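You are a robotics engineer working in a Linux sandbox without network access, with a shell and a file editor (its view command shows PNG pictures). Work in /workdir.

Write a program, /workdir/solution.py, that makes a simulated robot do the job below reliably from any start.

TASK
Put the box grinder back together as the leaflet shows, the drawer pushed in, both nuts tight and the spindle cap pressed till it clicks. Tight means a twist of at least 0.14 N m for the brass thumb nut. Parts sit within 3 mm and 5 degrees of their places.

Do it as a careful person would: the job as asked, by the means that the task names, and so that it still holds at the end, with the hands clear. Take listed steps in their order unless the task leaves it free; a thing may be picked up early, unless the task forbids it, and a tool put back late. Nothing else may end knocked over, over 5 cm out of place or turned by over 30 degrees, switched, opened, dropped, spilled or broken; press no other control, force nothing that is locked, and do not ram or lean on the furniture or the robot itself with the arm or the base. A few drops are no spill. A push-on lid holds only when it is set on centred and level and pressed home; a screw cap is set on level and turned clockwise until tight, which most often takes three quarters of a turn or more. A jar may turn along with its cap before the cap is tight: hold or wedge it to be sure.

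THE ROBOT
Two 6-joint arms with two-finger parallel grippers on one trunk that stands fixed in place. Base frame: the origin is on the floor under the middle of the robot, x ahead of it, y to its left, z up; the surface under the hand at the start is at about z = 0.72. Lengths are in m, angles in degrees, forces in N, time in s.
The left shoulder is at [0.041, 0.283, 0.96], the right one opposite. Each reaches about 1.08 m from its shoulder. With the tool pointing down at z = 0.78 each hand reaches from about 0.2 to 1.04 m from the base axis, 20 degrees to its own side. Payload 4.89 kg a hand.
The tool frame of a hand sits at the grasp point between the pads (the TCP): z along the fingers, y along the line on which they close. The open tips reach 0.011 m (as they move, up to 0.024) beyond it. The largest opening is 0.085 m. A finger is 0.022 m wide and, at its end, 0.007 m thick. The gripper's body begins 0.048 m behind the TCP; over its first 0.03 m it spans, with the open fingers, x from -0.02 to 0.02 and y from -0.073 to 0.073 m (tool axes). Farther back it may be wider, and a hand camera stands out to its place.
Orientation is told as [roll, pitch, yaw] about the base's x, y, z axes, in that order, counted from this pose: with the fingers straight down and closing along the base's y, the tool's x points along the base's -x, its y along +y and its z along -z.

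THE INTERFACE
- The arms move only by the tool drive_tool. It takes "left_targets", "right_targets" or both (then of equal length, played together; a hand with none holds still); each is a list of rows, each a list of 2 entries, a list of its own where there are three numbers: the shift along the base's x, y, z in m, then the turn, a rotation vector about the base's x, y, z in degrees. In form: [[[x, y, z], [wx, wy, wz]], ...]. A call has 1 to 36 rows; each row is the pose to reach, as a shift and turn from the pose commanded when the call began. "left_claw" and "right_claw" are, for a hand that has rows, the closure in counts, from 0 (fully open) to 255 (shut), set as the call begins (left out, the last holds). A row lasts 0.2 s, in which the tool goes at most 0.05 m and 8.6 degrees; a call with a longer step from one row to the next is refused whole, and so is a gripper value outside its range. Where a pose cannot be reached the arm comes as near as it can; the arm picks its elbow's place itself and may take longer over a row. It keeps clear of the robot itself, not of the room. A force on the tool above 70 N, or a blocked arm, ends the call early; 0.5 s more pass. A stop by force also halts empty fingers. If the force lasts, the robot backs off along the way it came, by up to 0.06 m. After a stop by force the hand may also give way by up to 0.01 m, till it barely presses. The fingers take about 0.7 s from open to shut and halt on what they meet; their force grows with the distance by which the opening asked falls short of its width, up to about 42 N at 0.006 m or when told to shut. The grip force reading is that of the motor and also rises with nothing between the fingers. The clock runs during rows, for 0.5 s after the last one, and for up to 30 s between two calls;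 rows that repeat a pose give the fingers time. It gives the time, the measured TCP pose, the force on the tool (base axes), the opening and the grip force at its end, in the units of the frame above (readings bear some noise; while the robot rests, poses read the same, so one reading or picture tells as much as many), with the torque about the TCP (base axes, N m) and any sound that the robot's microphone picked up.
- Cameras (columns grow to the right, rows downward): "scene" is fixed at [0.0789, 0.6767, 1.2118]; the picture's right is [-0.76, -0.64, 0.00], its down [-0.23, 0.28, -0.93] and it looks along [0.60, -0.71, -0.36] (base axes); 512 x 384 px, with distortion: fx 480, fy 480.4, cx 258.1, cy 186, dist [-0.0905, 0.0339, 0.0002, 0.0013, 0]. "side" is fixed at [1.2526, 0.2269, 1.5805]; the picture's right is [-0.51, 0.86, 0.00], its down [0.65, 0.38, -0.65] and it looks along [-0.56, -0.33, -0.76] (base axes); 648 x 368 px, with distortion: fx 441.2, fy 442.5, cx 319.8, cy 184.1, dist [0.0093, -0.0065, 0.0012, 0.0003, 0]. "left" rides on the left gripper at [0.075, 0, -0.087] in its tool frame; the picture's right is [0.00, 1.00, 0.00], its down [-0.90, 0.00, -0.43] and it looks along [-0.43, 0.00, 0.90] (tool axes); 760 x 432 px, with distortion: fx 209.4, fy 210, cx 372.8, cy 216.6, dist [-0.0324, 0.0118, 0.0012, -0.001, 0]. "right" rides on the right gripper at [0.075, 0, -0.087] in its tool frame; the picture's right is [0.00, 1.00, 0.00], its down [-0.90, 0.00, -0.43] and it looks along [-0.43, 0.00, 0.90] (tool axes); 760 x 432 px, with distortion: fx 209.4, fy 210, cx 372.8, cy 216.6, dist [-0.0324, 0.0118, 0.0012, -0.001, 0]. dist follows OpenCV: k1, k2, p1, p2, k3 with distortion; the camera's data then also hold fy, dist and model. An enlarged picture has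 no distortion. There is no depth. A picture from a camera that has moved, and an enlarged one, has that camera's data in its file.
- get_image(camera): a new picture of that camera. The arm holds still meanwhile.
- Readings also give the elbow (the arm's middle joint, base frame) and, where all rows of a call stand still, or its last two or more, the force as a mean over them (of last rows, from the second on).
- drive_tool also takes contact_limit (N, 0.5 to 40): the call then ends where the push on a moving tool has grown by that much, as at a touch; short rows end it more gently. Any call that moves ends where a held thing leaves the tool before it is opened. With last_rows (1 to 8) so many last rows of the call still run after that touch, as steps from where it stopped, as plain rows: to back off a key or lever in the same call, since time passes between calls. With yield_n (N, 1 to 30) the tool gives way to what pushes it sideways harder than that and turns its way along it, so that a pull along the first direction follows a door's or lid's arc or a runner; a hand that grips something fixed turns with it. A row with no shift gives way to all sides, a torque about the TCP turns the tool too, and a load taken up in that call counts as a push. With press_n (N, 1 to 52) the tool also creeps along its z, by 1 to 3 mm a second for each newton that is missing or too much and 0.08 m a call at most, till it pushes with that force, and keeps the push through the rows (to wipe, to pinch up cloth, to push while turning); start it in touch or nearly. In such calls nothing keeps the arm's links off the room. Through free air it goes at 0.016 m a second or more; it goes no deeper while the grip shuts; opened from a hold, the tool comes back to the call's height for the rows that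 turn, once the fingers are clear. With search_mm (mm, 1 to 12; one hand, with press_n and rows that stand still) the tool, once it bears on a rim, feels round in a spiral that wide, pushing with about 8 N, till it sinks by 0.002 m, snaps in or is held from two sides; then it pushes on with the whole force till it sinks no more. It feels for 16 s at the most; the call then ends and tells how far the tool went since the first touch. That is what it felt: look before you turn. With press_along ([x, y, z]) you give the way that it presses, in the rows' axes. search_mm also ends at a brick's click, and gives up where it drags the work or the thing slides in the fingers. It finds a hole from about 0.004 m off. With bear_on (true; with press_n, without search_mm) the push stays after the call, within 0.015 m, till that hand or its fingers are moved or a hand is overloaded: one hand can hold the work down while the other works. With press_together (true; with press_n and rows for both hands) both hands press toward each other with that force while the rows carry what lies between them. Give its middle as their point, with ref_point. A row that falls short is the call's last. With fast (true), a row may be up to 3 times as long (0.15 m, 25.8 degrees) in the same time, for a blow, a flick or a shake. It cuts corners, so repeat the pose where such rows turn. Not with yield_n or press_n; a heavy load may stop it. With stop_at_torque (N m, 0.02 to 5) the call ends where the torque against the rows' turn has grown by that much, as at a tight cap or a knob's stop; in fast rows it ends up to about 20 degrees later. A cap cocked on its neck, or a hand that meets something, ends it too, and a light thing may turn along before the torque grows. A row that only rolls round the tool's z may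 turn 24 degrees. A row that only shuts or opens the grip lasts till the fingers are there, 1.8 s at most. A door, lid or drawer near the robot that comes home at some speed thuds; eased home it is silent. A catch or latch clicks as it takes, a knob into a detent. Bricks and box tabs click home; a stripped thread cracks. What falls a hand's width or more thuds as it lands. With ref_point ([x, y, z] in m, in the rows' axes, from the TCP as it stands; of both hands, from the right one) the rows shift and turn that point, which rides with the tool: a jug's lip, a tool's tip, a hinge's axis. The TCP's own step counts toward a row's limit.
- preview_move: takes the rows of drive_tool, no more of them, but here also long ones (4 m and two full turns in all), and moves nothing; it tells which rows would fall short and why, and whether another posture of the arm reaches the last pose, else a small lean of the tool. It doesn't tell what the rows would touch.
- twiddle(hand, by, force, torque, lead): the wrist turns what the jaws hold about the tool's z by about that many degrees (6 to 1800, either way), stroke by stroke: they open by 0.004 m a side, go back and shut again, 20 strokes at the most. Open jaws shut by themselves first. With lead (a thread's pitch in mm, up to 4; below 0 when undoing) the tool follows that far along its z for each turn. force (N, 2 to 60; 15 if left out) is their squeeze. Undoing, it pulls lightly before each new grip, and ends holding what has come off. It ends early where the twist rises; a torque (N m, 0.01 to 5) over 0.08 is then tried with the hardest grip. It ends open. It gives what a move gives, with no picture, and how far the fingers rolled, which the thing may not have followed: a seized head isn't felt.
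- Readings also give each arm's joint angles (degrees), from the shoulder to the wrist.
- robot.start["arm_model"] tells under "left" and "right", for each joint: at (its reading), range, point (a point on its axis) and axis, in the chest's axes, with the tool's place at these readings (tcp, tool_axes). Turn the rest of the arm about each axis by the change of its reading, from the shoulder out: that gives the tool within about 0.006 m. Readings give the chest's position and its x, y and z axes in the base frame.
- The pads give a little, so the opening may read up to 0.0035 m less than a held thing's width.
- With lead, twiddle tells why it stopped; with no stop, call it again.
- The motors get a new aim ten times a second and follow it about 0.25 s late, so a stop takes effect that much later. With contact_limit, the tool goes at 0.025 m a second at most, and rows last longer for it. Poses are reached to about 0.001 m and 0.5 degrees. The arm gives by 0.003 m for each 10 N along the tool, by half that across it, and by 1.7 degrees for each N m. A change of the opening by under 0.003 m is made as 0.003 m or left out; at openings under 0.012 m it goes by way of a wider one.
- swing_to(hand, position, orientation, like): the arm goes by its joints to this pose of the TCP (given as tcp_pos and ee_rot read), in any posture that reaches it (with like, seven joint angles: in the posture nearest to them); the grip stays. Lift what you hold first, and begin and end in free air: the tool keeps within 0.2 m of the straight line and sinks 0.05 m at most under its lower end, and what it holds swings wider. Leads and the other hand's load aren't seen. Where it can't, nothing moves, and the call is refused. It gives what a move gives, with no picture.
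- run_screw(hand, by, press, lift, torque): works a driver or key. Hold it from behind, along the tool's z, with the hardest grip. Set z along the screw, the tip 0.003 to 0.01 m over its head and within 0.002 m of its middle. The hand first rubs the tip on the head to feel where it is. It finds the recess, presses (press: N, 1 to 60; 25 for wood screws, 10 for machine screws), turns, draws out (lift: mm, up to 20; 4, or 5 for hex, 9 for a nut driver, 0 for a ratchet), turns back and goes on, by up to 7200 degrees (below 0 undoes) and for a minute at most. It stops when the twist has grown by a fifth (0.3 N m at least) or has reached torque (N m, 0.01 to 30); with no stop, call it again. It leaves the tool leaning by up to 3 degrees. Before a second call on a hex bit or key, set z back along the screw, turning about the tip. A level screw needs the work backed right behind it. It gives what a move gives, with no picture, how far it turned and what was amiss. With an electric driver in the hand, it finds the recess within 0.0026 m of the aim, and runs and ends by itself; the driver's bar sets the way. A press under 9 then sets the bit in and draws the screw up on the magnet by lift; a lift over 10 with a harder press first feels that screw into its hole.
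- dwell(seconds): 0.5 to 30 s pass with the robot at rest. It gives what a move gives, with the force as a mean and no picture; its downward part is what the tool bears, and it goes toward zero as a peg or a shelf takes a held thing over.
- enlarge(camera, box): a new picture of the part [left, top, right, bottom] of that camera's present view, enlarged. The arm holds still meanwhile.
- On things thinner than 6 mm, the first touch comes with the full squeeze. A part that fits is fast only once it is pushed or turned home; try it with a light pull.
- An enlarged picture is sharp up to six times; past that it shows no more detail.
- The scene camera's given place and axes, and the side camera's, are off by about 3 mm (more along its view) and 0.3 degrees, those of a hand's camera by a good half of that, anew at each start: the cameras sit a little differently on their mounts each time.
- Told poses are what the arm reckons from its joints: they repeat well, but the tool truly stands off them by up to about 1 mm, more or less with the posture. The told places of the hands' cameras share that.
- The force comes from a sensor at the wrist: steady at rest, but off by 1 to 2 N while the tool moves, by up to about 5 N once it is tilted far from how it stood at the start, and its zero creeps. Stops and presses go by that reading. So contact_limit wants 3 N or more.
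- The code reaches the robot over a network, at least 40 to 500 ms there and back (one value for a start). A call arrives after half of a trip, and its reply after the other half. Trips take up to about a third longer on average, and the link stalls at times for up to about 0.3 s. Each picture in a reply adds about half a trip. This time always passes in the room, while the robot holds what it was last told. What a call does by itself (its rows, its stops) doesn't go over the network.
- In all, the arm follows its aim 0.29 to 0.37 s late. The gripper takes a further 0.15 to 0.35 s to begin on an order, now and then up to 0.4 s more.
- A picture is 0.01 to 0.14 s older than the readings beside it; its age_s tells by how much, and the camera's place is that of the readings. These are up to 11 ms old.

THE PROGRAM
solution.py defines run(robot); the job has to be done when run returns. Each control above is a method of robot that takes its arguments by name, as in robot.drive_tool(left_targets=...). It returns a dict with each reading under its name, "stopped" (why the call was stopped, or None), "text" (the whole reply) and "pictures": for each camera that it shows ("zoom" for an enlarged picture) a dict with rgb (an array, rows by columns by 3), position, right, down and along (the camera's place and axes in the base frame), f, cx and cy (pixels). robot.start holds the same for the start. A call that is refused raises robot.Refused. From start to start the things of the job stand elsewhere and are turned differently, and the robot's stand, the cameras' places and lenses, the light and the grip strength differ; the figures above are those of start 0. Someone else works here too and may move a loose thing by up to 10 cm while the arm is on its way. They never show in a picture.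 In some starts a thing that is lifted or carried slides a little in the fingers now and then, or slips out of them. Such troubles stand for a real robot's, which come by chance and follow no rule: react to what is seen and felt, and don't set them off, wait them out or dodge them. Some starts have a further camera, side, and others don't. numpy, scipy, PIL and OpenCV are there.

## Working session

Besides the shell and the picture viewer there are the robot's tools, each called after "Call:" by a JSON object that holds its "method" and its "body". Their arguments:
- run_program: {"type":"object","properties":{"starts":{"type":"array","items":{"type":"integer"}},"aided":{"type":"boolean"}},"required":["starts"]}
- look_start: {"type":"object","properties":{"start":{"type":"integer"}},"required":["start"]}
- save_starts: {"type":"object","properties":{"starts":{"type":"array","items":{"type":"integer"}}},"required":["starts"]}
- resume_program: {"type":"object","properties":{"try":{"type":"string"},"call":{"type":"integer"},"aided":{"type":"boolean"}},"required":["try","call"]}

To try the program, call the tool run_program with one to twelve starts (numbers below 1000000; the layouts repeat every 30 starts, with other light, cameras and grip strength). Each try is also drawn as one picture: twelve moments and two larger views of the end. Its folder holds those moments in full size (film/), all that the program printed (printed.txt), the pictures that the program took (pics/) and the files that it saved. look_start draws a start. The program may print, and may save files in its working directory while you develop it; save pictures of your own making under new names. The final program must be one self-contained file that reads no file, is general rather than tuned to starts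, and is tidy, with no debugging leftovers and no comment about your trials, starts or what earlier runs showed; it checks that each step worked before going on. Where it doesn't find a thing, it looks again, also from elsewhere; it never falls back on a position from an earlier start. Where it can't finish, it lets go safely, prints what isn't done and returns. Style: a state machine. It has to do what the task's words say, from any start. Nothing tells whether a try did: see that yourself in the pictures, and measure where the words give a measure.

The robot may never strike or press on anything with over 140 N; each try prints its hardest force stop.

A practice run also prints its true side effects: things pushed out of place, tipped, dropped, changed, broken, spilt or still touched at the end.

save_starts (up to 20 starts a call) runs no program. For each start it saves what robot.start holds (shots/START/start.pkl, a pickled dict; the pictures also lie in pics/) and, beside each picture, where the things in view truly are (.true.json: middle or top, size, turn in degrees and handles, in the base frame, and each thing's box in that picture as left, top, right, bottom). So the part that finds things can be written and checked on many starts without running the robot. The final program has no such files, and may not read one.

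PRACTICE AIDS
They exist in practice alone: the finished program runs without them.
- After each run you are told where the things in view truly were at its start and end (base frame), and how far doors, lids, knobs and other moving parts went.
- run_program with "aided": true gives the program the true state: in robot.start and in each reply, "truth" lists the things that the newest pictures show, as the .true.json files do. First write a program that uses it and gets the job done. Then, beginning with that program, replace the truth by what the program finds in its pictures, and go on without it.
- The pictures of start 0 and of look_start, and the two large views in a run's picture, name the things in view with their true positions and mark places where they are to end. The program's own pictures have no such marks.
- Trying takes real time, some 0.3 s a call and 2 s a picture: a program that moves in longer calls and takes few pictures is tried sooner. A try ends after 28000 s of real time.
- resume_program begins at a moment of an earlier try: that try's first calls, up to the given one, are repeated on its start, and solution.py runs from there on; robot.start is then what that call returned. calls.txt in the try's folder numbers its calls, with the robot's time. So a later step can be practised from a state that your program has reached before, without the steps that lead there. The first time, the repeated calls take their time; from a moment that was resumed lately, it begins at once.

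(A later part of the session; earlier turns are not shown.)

```bash
cd /workdir && ls && wc -l src/*.py && cat src/i_job.py
```

```text
build.sh
exp
mont.py
pics
runs
shots
solution.py
src
start0
tab.py
tab.txt
v
   309 src/a_geom.py
   163 src/b_models.py
   175 src/c_vision.py
   172 src/d_arm.py
   158 src/e_world.py
   186 src/f_find.py
   244 src/g_look.py
   293 src/h_plan.py
   330 src/i_job.py
  2030 total


# ---------------------------------------------------------------- the job

ORDER = ('drawer', 'ring', 'spindle', 'hopper', 'first nut', 'second nut', 'crank', 'cap')
FASTENED = ('drawer', 'nut', 'cap')     # parts that need more than being set in their places
MOST_EFFORTS = 14       # picks and troubles with any one part
PITCH = 1.0             # of the studs' thread, mm
NUT_TORQUE = .25
CAP_FORCE = 48
State = enum.Enum('State', 'SURVEY CHOOSE PICK CARRY SET_DOWN INSERT FASTEN VERIFY INSPECT RECOVER GIVE_UP FINISH END')


class Job:
    """A state machine: each state is a method that returns the next state, or raises Trouble."""

    def __init__(self, robot):
        self.robot, self.world = robot, World()
        self.arms = [Arm(robot, 'left'), Arm(robot, 'right')]
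        self.lookout = Lookout(robot, self.world, self.arms)
        self.planner = Planner(self.world, self.arms)
        self.box = self.world['box']
        self.arm, self.thing, self.goal = self.arms[0], None, None
        self.clear = None       # while the hand is among things, the free pose that it came from
        self.failed = None      # the state in which the last trouble came up
        self.efforts = collections.Counter()
        self.shunned = []       # holds that did not work with the present part
        self.mishaps = 0        # with the present grip

    def run(self):
        state = State.SURVEY
        while state is not State.END:
            try:
                state = getattr(self, state.name.lower())()
            except (Trouble, self.robot.Refused) as trouble:
                print(f'{state.name.lower()}: {trouble}')
                self.efforts[self.thing] += 1
                hopeless = isinstance(trouble, Lost) or self.efforts[self.thing] > MOST_EFFORTS
                last_steps = {State.GIVE_UP: State.FINISH, State.FINISH: State.END}
                self.failed, state = state, last_steps.get(state, State.GIVE_UP if hopeless else State.RECOVER)

    # ------------------------------------------------------------ states

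    def survey(self):
        """Find the work board and all the parts."""
        for _ in range(3):
            missing = self.lookout.survey()
            if not missing:
                self.lookout.locate(self.box)
                self.world.level_by(self.box.pose[:3, 3])
                return State.CHOOSE
        raise Lost('not found: ' + ', '.join(missing))

    def choose(self):
        """Settle on the next part, or on the box if that stands badly, and measure where it is."""
        thing = next((self.world[name] for name in ORDER if not self.world[name].done), None)
        if thing is None:
            return State.INSPECT
        if self.efforts[self.box] < 5 and self.planner.box_should_move():
            thing = self.box
        if thing is not self.thing:
            self.thing, self.shunned = thing, []
        if self.efforts[thing] > MOST_EFFORTS:
            return State.GIVE_UP
        if thing.host is self.box and thing.kind in FASTENED:
            return State.FASTEN
        if thing.kind == 'crank' and thing.host is None:
            self.lookout.find_square()
        if thing.host is None and (thing is not self.box or self.efforts[thing]):
            self.lookout.locate(thing)
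        return State.PICK

    def pick(self):
        thing = self.thing
        self.efforts[thing] += 1
        arm, i, thing.pose = self.planner.plan_pick(thing, self.shunned)
        self.arm, hold = self.lookout.use(arm), holds_of(thing.kind)[i]
        self.approach(thing.pose @ hold.tool @ pose(-APPROACH * Z), opening_for(hold.width))
        if not self.lookout.recheck(arm, thing):
            raise Trouble(f'the {thing.name} is no longer where it was')
        self.shunned.append((arm, i))
        grasp = thing.pose @ hold.tool
        self.go(grasp @ pose(-.025 * Z))
        self.go(grasp, contact_limit=6)
        miss = apply(inv(grasp), arm.pose[:3, 3]) * [1, 0, 1]
        arm.set_opening(0)
        if abs(arm.width - hold.width + .0015) > .003:
            raise Trouble(f'the fingers did not close on the {thing.name}')
        self.shunned.pop()
        lift = .01 if thing is self.box else SEATS[thing.kind].lead * MM if thing.host else LIFT
        arm.held, thing.host, thing.placing = thing, arm, shifted(inv(hold.tool), -miss)
        self.clear, self.mishaps = shifted(arm.aim, lift * Z), 0
        self.go(self.clear, contact_limit=25 if thing is self.box else 8)
        self.clear = None
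        return State.CARRY

    def carry(self):
        """Bring the held part to its place on the box if the grip allows that, else to where it can be gripped anew."""
        arm = self.arm
        self.goal = self.planner.plan_place(arm, self.lookout.check_grip(arm) and self.mishaps < 3)
        if self.goal.host and not self.lookout.sight_box(arm, self.tool_for(self.goal.pose())[:3, :3]):
            self.lookout.locate(self.box)
            raise Trouble('the box was no longer where it had been')
        self.approach(self.tool_for(self.goal.pose(1)))
        return State.INSERT if self.goal.host else State.SET_DOWN

    def set_down(self):
        arm, thing = self.arm, self.thing
        self.lookout.check_grip(arm)
        self.lower(self.world.headroom(thing.shape, thing.pose))
        if thing is self.box and not self.lookout.recheck(arm, thing):
            self.lookout.locate(thing)
        return State.CHOOSE

    def insert(self):
        arm, thing = self.arm, self.thing
        planned = apply(thing.placing, thing.shape.hull)
        self.lookout.recheck(arm, self.box, (.4, .4, .3, .15, .15, .3))
        if not self.lookout.check_grip(arm) or np.abs(apply(thing.placing, thing.shape.hull) - planned).max() > .002:
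            raise Trouble(f'the {thing.name} has slid in the fingers')
        self.clear = self.tool_for(self.goal.pose(1))
        if not (self.slide_in() if thing.kind == 'drawer' else self.sink_in()):
            raise Trouble(f'the {thing.name} does not go in')
        if thing.kind == 'crank':
            self.go(self.tool_for(pose(thing.pose[:3, 3] + .5 * MM * Z, self.box.pose[:3, :3])))
        if thing.kind != 'nut':
            self.let_go(self.box)
        return State.FASTEN if thing.kind in FASTENED else State.VERIFY

    def fasten(self):
        dict(drawer=self.push_drawer, nut=self.tighten_nut, cap=self.press_cap)[self.thing.kind]()
        return State.VERIFY

    def verify(self):
        """See that the part sits in its place."""
        arm, thing, lookout = self.arm, self.thing, self.lookout
        plain = thing.kind not in FASTENED and lookout.recheck(arm, self.box) and lookout.recheck(arm, thing) and sits(thing)
        if not plain and not lookout.inspect(thing):
            thing.attach(None)
            raise Trouble(f'the {thing.name} does not show on the box')
        LOG('placed', thing.name, PS(thing.placing))
        if not sits(thing) or thing.kind in FASTENED and not thing.fast:
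            raise Trouble(f'the {thing.name} is not yet home')
        thing.done = True
        return State.CHOOSE

    def inspect(self):
        """The drawer is the only part that nothing holds: see that it has stayed in."""
        self.thing = drawer = self.world['drawer']
        drawer.done = not self.lookout.inspect(drawer) or sits(drawer)
        return State.FINISH if drawer.done else State.CHOOSE

    def recover(self):
        """Get the hand free, and go on from how things now stand."""
        thing = self.thing
        self.withdraw()
        if thing is None:
            return State.SURVEY
        if self.arm.held:
            self.mishaps += 1
            return State.CARRY
        if thing.host is None and self.failed is State.INSERT:
            thing.attach(self.box)
        if thing.host is self.box and self.failed in (State.PICK, State.INSERT, State.FASTEN):
            return State.VERIFY
        if thing.host is None and thing.pose is not None:
            thing.pose = self.world.resting(thing.shape, thing.pose)
        return State.CHOOSE

    def give_up(self):
        """Put down whatever is held."""
        arm = self.arm
        self.withdraw()
        if arm.held:
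            with contextlib.suppress(Trouble):
                self.approach(self.tool_for(self.planner.plan_place(arm, False).pose(1)))
        if arm.held:
            self.lower(self.world.headroom(arm.held.shape, arm.held.pose))
        return State.FINISH

    def finish(self):
        undone = [name for name in ORDER if not self.world[name].done]
        print('not done: ' + ', '.join(undone) if undone else 'the grinder is together')
        for arm in self.arms:
            self.lookout.park(arm)
        return State.END

    # ------------------------------------------------------------ putting in

    def shortfall(self):
        """How far the held part still has to go into its seat, in mm."""
        LOG('short', self.thing.name, DS(self.goal.pose(), self.thing.pose), self.arm.force)
        return (self.goal.placing - inv(self.box.pose) @ self.thing.pose)[:3, 3] @ SEATS[self.thing.kind].way / MM

    def slide_in(self):
        """Bring the drawer up to the opening, try it a little to all sides if it butts, and let the walls guide it."""
        arm, seat, axes = self.arm, SEATS['drawer'], self.box.pose[:3, :3] * MM
        before = self.tool_for(self.box.pose @ pose(MM * (seat.places[0] - (seat.entry + 4) * Y)))
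        self.go(shifted(before, axes @ (1.5 * Z)), speed=.05)
        for side, up in ((0, 0), (.8, 0), (-.8, 0), (0, -.9), (0, .9), (1.4, -.6), (-1.4, -.6)):
            self.go(shifted(before, axes @ [side, 0, up]), speed=.02)
            if not arm.move(shifted(arm.aim, axes @ (14 * Y)), speed=.005, contact_limit=4.5, yield_n=2):
                arm.move(shifted(arm.aim, axes @ (self.shortfall() * Y)), speed=.015, contact_limit=7, yield_n=2)
                return self.shortfall() < seat.short
            self.shortfall()
        return False

    def sink_in(self):
        """Lower the held part into its seat; where it bears on a rim, feel round for the way in."""
        arm, seat, down = self.arm, SEATS[self.thing.kind], -self.box.pose[:3, 2]
        self.go(self.tool_for(shifted(self.goal.pose(), -(seat.entry + 4) * MM * down)), speed=.05)
        end = self.tool_for(shifted(self.goal.pose(), MM * down))
        for force in (8, 12, 18):
            arm.move(end, speed=.007, contact_limit=4)
            if self.shortfall() > seat.short:
                self.hold_still(press_n=force, search_mm=3, press_along=down.tolist())
            left = self.shortfall()
            if left <= seat.short:
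                return True
            end = shifted(arm.aim, (left + 1) * MM * down)
        return False

    # ------------------------------------------------------------ fastening

    def push_drawer(self):
        """Push on the knob with the shut fingers."""
        drawer = self.thing
        out = max(0, SEATS['drawer'].places[0][1] - drawer.placing[1, 3] / MM)
        touch = pose(MM * (SEATS['drawer'].places[0] + np.array([0, -KNOB_END - 11, 16])) + tip_reach(0) * Z)
        tool = self.take_up([touch @ pose(R=turn(yaw * Z) @ DOWN) for yaw in (90, 270)], 0, MM * np.array([0, -out - 12, 50]))
        way = self.box.pose[:3, 1] * MM
        self.go(shifted(tool, -(out + 12) * way), contact_limit=5)
        self.go(shifted(tool, -4 * way), contact_limit=5)
        self.arm.move(shifted(tool, 2.5 * way), speed=.005, contact_limit=3)
        LOG('pushed', DS(tool, self.arm.pose), self.arm.force)
        drawer.placing, drawer.fast = pose(np.array(SEATS['drawer'].places[0]) * MM), True
        self.go(shifted(tool, -10 * way))
        self.leave(shifted(tool, .07 * Z - 10 * way))
        self.arm.set_opening(OPEN)

    def tighten_nut(self):
        nut, hold = self.thing, holds_of('nut')[0]
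        if not self.arm.held:
            tools = [pose(nut.placing[:3, 3], turn(yaw * Z)) @ hold.tool for yaw in range(0, 360, 15)]
            self.go(self.take_up(tools, opening_for(hold.width), APPROACH * Z), contact_limit=5)
        arm, place = self.arm, nut.pose[:3, 3]
        nut.attach(self.box)
        arm.held = None
        for _ in range(3):
            reply = arm.call('twiddle', hand=arm.name, by=1080, force=20, torque=NUT_TORQUE, lead=PITCH)
            nut.fast = 'rose to the torque' in reply['text']
            if nut.fast:
                break
        nut.placing = pose(min(np.array(SEATS['nut'].places) * MM, key=lambda p: np.linalg.norm(apply(self.box.pose, p) - place)))
        self.leave(arm.aim @ pose(-APPROACH * Z))

    def press_cap(self):
        """Press on its top with the shut fingers."""
        cap = self.thing
        top = cap.placing[:3, 3] + CAP_HEIGHT * MM * Z + tip_reach(0) * Z
        tool = self.take_up([pose(top, turn(yaw * Z) @ DOWN) for yaw in range(0, 360, 15)], 0, .03 * Z)
        self.arm.move(tool, contact_limit=4)
        self.hold_still(15, press_n=CAP_FORCE)
        LOG('pressed', DS(tool, self.arm.pose), self.arm.force)
        cap.fast = cap.fast or 'click' in self.arm.reply['text']
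        cap.placing = shifted(cap.placing, (SEATS['cap'].places[0][2] * MM - cap.placing[2, 3]) * Z)
        self.leave(shifted(self.arm.aim, APPROACH * Z))
        self.arm.set_opening(OPEN)

    # ------------------------------------------------------------ small moves

    def tool_for(self, T):
        """The tool pose that has the held thing at T."""
        return T @ inv(self.arm.held.placing)

    def go(self, T, **options):
        stopped = self.arm.move(T, **options)
        if stopped:
            raise Trouble(f'the {self.arm.name} arm was stopped: {stopped}')

    def hold_still(self, rows=2, **options):
        return self.arm.follow([self.arm.aim] * rows, **options)

    def approach(self, T, opening=None):
        travel(self.world, self.arm, T, opening)
        self.clear = T

    def leave(self, T):
        self.go(T, speed=.08)
        self.clear = None

    def take_up(self, tools, opening, away):
        """Bring a hand near the handiest of some tool poses on the box, and return that pose; all in the box's frame."""
        arm, tool = self.planner.plan_reach(self.arm, self.thing, tools, opening, away)
        self.arm = self.lookout.use(arm)
        self.approach(self.box.pose @ shifted(tool, away), opening)
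        return self.box.pose @ tool

    def let_go(self, host):
        arm = self.arm
        arm.held.attach(host)
        arm.held = None
        arm.set_opening(opening_for(arm.width))
        self.leave(arm.aim @ pose(-APPROACH * Z))

    def lower(self, height):
        """Set the held thing down on what lies about this far below it."""
        arm, thing, start = self.arm, self.arm.held, self.arm.aim
        height = min(height, self.world.headroom(gripper_shape(round(arm.width / MM)), start) - .002)
        if height < .005 or not arm.move(shifted(start, (.004 - height) * Z), contact_limit=4):
            arm.move(shifted(start, -(height + .002) * Z), speed=.005, contact_limit=3)
        self.let_go(None)
        thing.pose = self.world.resting(thing.shape, thing.pose)

    def withdraw(self):
        """Take the hand straight back to where it was last free. A part that sticks is left where it is."""
        arm, clear = self.arm, self.clear
        self.clear = None
        if arm.held and clear is not None and arm.move(clear, contact_limit=25 if arm.held is self.box else 8):
            near_box = np.linalg.norm((arm.held.middle - self.box.middle)[:2]) < .1 and arm.held is not self.box
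            self.let_go(self.box if near_box else None)
        elif not arm.held and clear is not None:
            arm.set_opening(opening_for(arm.width))
            arm.move(clear, contact_limit=8)
        if not arm.held:
            arm.set_opening(OPEN)


def run(robot):
    Job(robot).run()
```

```bash
cd /workdir && cat src/h_plan.py
```

```text
# ---------------------------------------------------------------- planning grips and places

Grip = collections.namedtuple('Grip', 'point width spins depth cost')
Hold = collections.namedtuple('Hold', 'tool width cost')
Seat = collections.namedtuple('Seat', 'places yaws way entry lead short lean')

# Where a part may be pinched: a point and the width there, the turns of the closing line about the part's z,
# and how far the finger tips reach past the point (mm, degrees).
GRIPS = dict(box=[Grip((0, 0, 73.5), 55.7, [a + b for a in (0, 180) for b in range(-45, 46, 15)], 4.5, 0)],
             drawer=[Grip((0, -18, 32), 70, (90, 270), 7, 0)],
             ring=[Grip((0, 0, 16), 40, range(0, 180, 15), 4, 0), Grip((0, 0, 10), 40, (90,), 4, 2)],
             spindle=[Grip((0, 0, 40), 13, (0,), 6, 0), Grip((0, 0, 45), 13, (0,), 5, .5)],
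             hopper=[Grip((0, 0, 38), 17, (0,), 5.5, 0)],
             nut=[Grip((0, 0, 9), 21.8, (0,), 5, 0), Grip((0, 0, 6), 21.8, (0,), 3, 2)],
             crank=[Grip((0, 0, 7.5), 17.8, (0, 180), 5, 0), Grip((72, 0, 18), 22, range(0, 360, 15), 6, 2)],
             cap=[Grip((0, 0, 6), 18, (0,), 3.5, 0)])
LOOKS_ALIKE = dict(box=360, drawer=360, ring=180, spindle=15, hopper=180, nut=15, crank=360, cap=15)    # after this turn

# Where a part belongs in the box's frame, at which turns, and the way in; how far out it first touches, how far out
# it is clear of everything, and how far out it may be let go (mm); how much the tool may lean from its axis (degrees).
SEATS = dict(drawer=Seat([(0, -21.5, BOX_FLOOR)], (0,), Y, 85, 116, 3, 25),
             ring=Seat([(0, 0, BOX_TOP)], (0, 180), -Z, 10, 36, 1.3, 20),
             spindle=Seat([(0, 0, 58)], range(0, 360, 15), -Z, 20, 45, 1.5, 62),
             hopper=Seat([(0, 0, 77.3)], (45, 225), -Z, 36, 82, 1.3, 20),
             nut=Seat([(STUD, STUD, 80.8), (-STUD, -STUD, 80.8)], range(0, 360, 15), -Z, 13, 50, 7.5, 4),
             crank=Seat([(0, 0, 121.5)], (0,), -Z, 25, 42, 1.3, 20),
             cap=Seat([(0, 0, 135.5)], range(0, 360, 15), -Z, 10, 32, 5, 20))
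MOST_TILT = 62          # of the tool, from pointing down
APPROACH, LIFT = .045, .03


class Goal:
    """A place for a part, in the frame of its host if it has one, and the way out from there."""

    def __init__(self, host, placing, out, cost=0.0):
        self.host, self.placing, self.out, self.cost = host, placing, out, cost

    def pose(self, share=0.0):
        T = shifted(self.placing, share * self.out)
        return self.host.pose @ T if self.host else T


def opening_for(width):
    return min(OPEN, width + .012)


@functools.lru_cache(None)
def holds_of(kind):
    """The poses of the tool in a part's frame at which it can pinch the part, the handiest first."""
    holds = []
    for grip in GRIPS[kind]:
        leans = (0, 10, -10, 20, -20) if kind in ('box', 'drawer', 'hopper') else np.arange(-180, 180, 7.5 if kind == 'spindle' else 15)
        for spin, lean, side, share in itertools.product(grip.spins, leans, (0, 4, -4), (1, .6, .2)):
            R = turn(spin * Z) @ turn(lean * Y) @ DOWN
            tcp = np.array(grip.point) * MM + R @ [side * MM, 0, grip.depth * share * MM - tip_reach(grip.width * MM)]
            cost = grip.cost + abs(lean) / 40 + abs(side) / 4 + 2 * (1 - share)
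            holds.append(Hold(pose(tcp, R), grip.width * MM, cost + (kind == 'ring') * abs(wrap(spin, 180)) / 60))
    return sorted(holds, key=lambda hold: hold.cost)


@functools.lru_cache(None)
def fits_between_pads(kind, i):
    hold = holds_of(kind)[i]
    points = apply(inv(hold.tool), SHAPES[kind].skin)
    return all(gripper_shape(round(width / MM)).distance(points).min() > .7 * MM
               for width in (hold.width + .003, opening_for(hold.width)))


def can_seat(kind, tool):
    """Whether a part can be put in with the tool at this pose in its frame."""
    on_axis = dict(nut=1.5, crank=20).get(kind, np.inf) * MM
    return angle(tool[:3, 2], -Z) < SEATS[kind].lean and np.hypot(*tool[:2, 3]) < on_axis


def sits(thing):
    """Whether a part on the box is in its place."""
    seat, T = SEATS[thing.kind], thing.placing
    yaw = min(abs(wrap(heading(T[:3, 0]) - yaw)) for yaw in seat.yaws) if len(seat.yaws) <= 2 else 0
    return np.linalg.norm(T[:3, 3] / MM - seat.places, axis=1).min() < 2.3 and max(yaw, angle(T[:3, 2], Z)) < 4


class Planner:
    def __init__(self, world, arms):
        self.world, self.arms = world, arms
        self.hemmed_in = []     # parts that can't be gripped, perhaps for the box

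    def room_for(self, *things):
        return Room(self.world, [t for t in self.world.things.values() if t in things or t.host in things])

    def loose_parts(self):
        return [t for t in self.world.things.values() if t.kind in SEATS and t.host is None and t.pose is not None]

    # ------------------------------------------------------------ places

    def seats(self, thing):
        """The poses in which a part may be let go on the box."""
        seat, box = SEATS[thing.kind], self.world['box']
        if thing.kind == 'drawer':
            return [Goal(box, pose(MM * (seat.places[0] - out * seat.way)), MM * ((out - seat.lead) * seat.way + 2 * Z), (out - 36) / 3)
                    for out in range(36, 47, 2)]
        if thing.kind in ('crank', 'cap'):
            spindle = self.world['spindle'].placing
            place = [*apply(spindle, .075 * Z)[:2], seat.places[0][2] * MM]
            return [Goal(box, pose(place, turn((wrap(heading(spindle[:3, 0]), 90) + yaw) * Z)), seat.lead * MM * Z, abs(yaw) * (thing.kind == 'crank'))
                    for yaw in seat.yaws]
        taken = [t.placing[:3, 3] for t in self.world.things.values() if t.kind == thing.kind and t.host is box and t is not thing]
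        places = [p for p in np.array(seat.places) * MM if all(np.linalg.norm(p - q) > .03 for q in taken)]
        return [Goal(box, pose(p, turn(yaw * Z)), -seat.way * seat.lead * MM) for p in places for yaw in seat.yaws]

    def plan_of_others(self, thing):
        """Where the other things stand, seen from above."""
        points = self.room_for(thing).points
        return np.unique(np.round(points[points[:, 2] < self.world.table + .2, :2] / .006), axis=0) * .006

    def level_spots(self, radius, rim):
        """Places on the board, or on the table within some distance of its near edge, with this much level room."""
        x, y = np.mgrid[-.15 - rim:.15:.015, -.3:.301:.015].reshape(2, -1)
        spots = apply(self.world.board, np.stack([x, y, 0 * x], 1))
        spots = spots[np.abs(self.world.off_board(spots)) > radius]
        spots[:, 2] = self.world.floor(spots)
        return spots

    def free_spot(self, thing):
        """A roomy place to set a part down, which both arms reach easily."""
        spots = self.level_spots(thing.shape.radius + .012, thing.shape.radius + .07)
        room = cKDTree(self.plan_of_others(thing)).query(spots[:, :2])[0]
        stretch = np.max([np.linalg.norm((spots - arm.base)[:, :2], axis=1) for arm in self.arms], axis=0)
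        return spots[np.argmax(np.minimum(room, .16) - np.maximum(stretch - .76, 0) - .1 * stretch)]

    def rests(self, thing, upright):
        """Poses in which to set a part down for a new grip: upright, or on its side with its top toward the robot."""
        spot, shape, goals = self.free_spot(thing), thing.shape, []
        if upright:
            attitudes = [(turn(yaw * Z), 0) for yaw in range(0, 360, 15)] if thing.kind != 'spindle' else []
        else:
            sides = [turn_between(unit(up), Z) for up, _ in RESTS[thing.kind] if abs(up[2]) < .5]
            flips = (0, 180) if LOOKS_ALIKE[thing.kind] <= 180 else (0,)
            attitudes = [(turn((180 + yaw - heading(R[:, 2])) * Z) @ R @ turn(flip * Z), abs(yaw) / 30)
                         for R in sides for flip in flips for yaw in range(-90, 91, 15)]
        for R, cost in attitudes:
            T = self.world.resting(shape, pose(spot - R @ shape.middle, R))
            goals += [Goal(None, shifted(T, drop * MM * Z), LIFT * Z, cost + drop / 2) for drop in (0, 1.5, 3, 4.5)]
        return goals

    def workable(self, B, others, spare=0.0):
        """Whether the drawer has a free way into the box at this pose, and the arms reach the places of all parts."""
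        todo = self.loose_parts()
        if any(np.linalg.norm(thing.middle - B[:3, 3]) < .27 + spare for thing in self.hemmed_in):
            return False
        if self.world['drawer'] in todo:
            x, y = ((others - B[:2, 3]) @ B[:2, :2]).T
            if ((np.abs(x) < .062 + spare) & (y < 0) & (y > -.205 - spare)).any():
                return False
        for thing in todo:
            seat = SEATS[thing.kind]
            arm = min(self.arms, key=lambda arm: np.linalg.norm(thing.middle - arm.base))
            for place in seat.places:
                point = apply(B, MM * (place - seat.lead * seat.way + GRIPS[thing.kind][0].point)) + .025 * Z
                if np.hypot(*(point - arm.base)[:2]) > arm.range_at(round(point[2], 2)) - .01 - spare:
                    return False
        return True

    def box_should_move(self):
        """Whether the box stands badly for the rest of the work, can still be taken by its collar, and has a better place."""
        box = self.world['box']
        if self.world['spindle'].host is box:
            return False
        self.hemmed_in = [thing for thing in self.loose_parts() if not self.can_pick(thing)]
        return not self.workable(box.pose, self.room_for(box, self.world['drawer']).points[:, :2]) and bool(self.box_places())

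    def box_places(self, most=6):
        """Poses of the box that suit the rest of the work, the least change first."""
        world, box = self.world, self.world['box']
        others = self.plan_of_others(box)
        in_the_way = self.room_for(box, world['drawer']).points[::3, :2]
        spots = np.vstack([box.pose[:3, 3], self.level_spots(.066, .1)])
        spots = spots[cKDTree(others).query(spots[:, :2])[0] > .085]
        yaws = np.arange(-180, 180, 15)
        costs = (np.linalg.norm(spots - box.pose[:3, 3], axis=1) / .04 + 6 * (world.off_board(spots) > 0))[:, None] + np.abs(yaws) / 90
        corners = np.array(list(itertools.product((-.0617, .0617), (-.0617, .0617), (0,))))
        goals = []
        for i, j in zip(*np.unravel_index(np.argsort(costs, axis=None), costs.shape)):
            B = pose(spots[i], turn((heading(box.pose[:3, 0]) + yaws[j]) * Z))
            beside = np.linalg.norm(np.maximum(np.abs((others - B[:2, 3]) @ B[:2, :2]) - .0617, 0), axis=1).min()
            if np.ptp(world.floor(apply(B, corners))) == 0 and beside > .022 and self.workable(B, in_the_way, .012):
                goals.append(Goal(None, B, .01 * Z, costs[i, j] + max(0, .05 - beside) / .01))
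                if len(goals) >= 20 * most:
                    break
        return sorted(goals, key=lambda goal: goal.cost)[:most]

    def choices(self, thing):
        """Lists of goals for a thing: its own places, then places where it can be gripped anew."""
        if thing.kind == 'box':
            yield self.box_places()
        else:
            yield self.seats(thing)
            yield self.rests(thing, upright=True)
            yield self.rests(thing, upright=False)

    # ------------------------------------------------------------ grips

    def strain(self, arm, T, width):
        """How awkward a tool pose is for the arm; inf if it is out of reach or too low."""
        tilt = angle(T[:3, 2], -Z)
        if tilt > MOST_TILT:
            return np.inf
        hull = gripper_shape(round(width / MM)).hull
        points = apply(T, hull)
        if (points[:, 2] - self.world.floor(points, .002) < MM + .05 * (tip_reach(width) - hull[:, 2])).any():
            return np.inf
        posture = arm.posture(shifted(T, .006 * unit(T[:3, 3] - arm.base)))
        if posture is None or abs(posture[0][5]) > 168:
            return np.inf
        return (tilt / 35) ** 2 + abs(posture[0][5]) / 150

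    def easiest(self, room, arm, width, options):
        """Of some options (item, cost, tool poses, wanted clearance), the cheapest free one and its cost."""
        strained = [(cost + self.strain(arm, poses[0], width), item, poses, wanted) for item, cost, poses, wanted in options]
        best = np.inf, None
        for cost, item, poses, wanted in sorted(strained, key=first):
            if cost >= best[0]:
                break
            gap = np.inf
            for T in poses:
                gap = min(gap, room.gap(arm, T, opening_for(width), .012) if gap > MM else 0)
            if gap > MM:
                best = min(best, (cost + max(0, wanted - gap) / .003, item), key=first)
        return best

    def best_goal(self, room, arm, thing, tool, width, goals):
        """The goal to which a part is most easily brought with the tool at this pose in its frame, and the cost."""
        options = [(goal, goal.cost, [goal.pose(s) @ tool for s in (0, 1, .5)], 0 if goal.host else .01)
                   for goal in goals if not goal.host or can_seat(thing.kind, tool)]
        return self.easiest(room, arm, width, options)

    def best_pick(self, room, arm, thing, hold):
        """The look-alike pose of a part at which a hold is most easily taken, and the cost."""
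        T = thing.pose
        if LOOKS_ALIKE[thing.kind] < 90:
            T = T @ pose(R=turn(heading(T[2, :3]) * Z))
        options = []
        for spin in range(0, 360, LOOKS_ALIKE[thing.kind]):
            alike = T @ pose(R=turn(spin * Z))
            tool = alike @ hold.tool
            ways = (0 * Z, -APPROACH * tool[:3, 2], -APPROACH / 2 * tool[:3, 2], LIFT * Z)
            options.append((alike, 0, [shifted(tool, way) for way in ways], .01))
        return self.easiest(room, arm, hold.width, options)

    def can_pick(self, thing):
        room = self.room_for(thing)
        return any(self.best_pick(room, arm, thing, hold)[1] is not None and fits_between_pads(thing.kind, i)
                   for i, hold in enumerate(holds_of(thing.kind)) for arm in self.arms)

    def plan_pick(self, thing, shunned=()):
        """The arm, the hold and the thing's look-alike pose for a pick that brings the work furthest."""
        room, picks = self.room_for(thing), {}
        for goals in filter(None, self.choices(thing)):
            best, least = (np.inf, None), min(goal.cost for goal in goals)
            for (i, hold), arm in itertools.product(enumerate(holds_of(thing.kind)), self.arms):
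                cost = hold.cost + 2 * np.linalg.norm(thing.middle - arm.base) + 3 * shunned.count((arm, i))
                if cost + least >= best[0] - .3:
                    continue
                if (arm, i) not in picks:
                    picks[arm, i] = self.best_pick(room, arm, thing, hold)
                cost += picks[arm, i][0]
                if cost + least < best[0] and fits_between_pads(thing.kind, i):
                    cost += self.best_goal(room, arm, thing, hold.tool, hold.width, goals)[0]
                    best = min(best, (cost, (arm, i, picks[arm, i][1])), key=first)
            if best[1]:
                return best[1]
        raise Trouble(f'there is no way to take hold of the {thing.name}')

    def plan_place(self, arm, may_seat):
        """Where to bring the held thing, as it now sits between the pads."""
        thing = arm.held
        room = self.room_for(thing)
        for goals in self.choices(thing):
            goal = self.best_goal(room, arm, thing, inv(thing.placing), arm.width, [g for g in goals if may_seat or not g.host])[1]
            if goal:
                return goal
        raise Trouble(f'there is no place for the {thing.name}')

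    def plan_reach(self, near_arm, thing, tools, width, away):
        """The arm, and which of some tool poses in the box's frame, with which to work on a part there."""
        room, B = self.room_for(thing), self.world['box'].pose
        for arm in sorted(self.arms, key=lambda arm: arm is not near_arm):
            options = [(tool, turn_size(B @ tool, arm.pose) / 90, [B @ tool, B @ shifted(tool, away)], 0) for tool in tools]
            tool = self.easiest(room, arm, max(0, width - .012), options)[1]
            if tool is not None:
                return arm, tool
        raise Trouble(f'there is no way to get at the {thing.name}')
```

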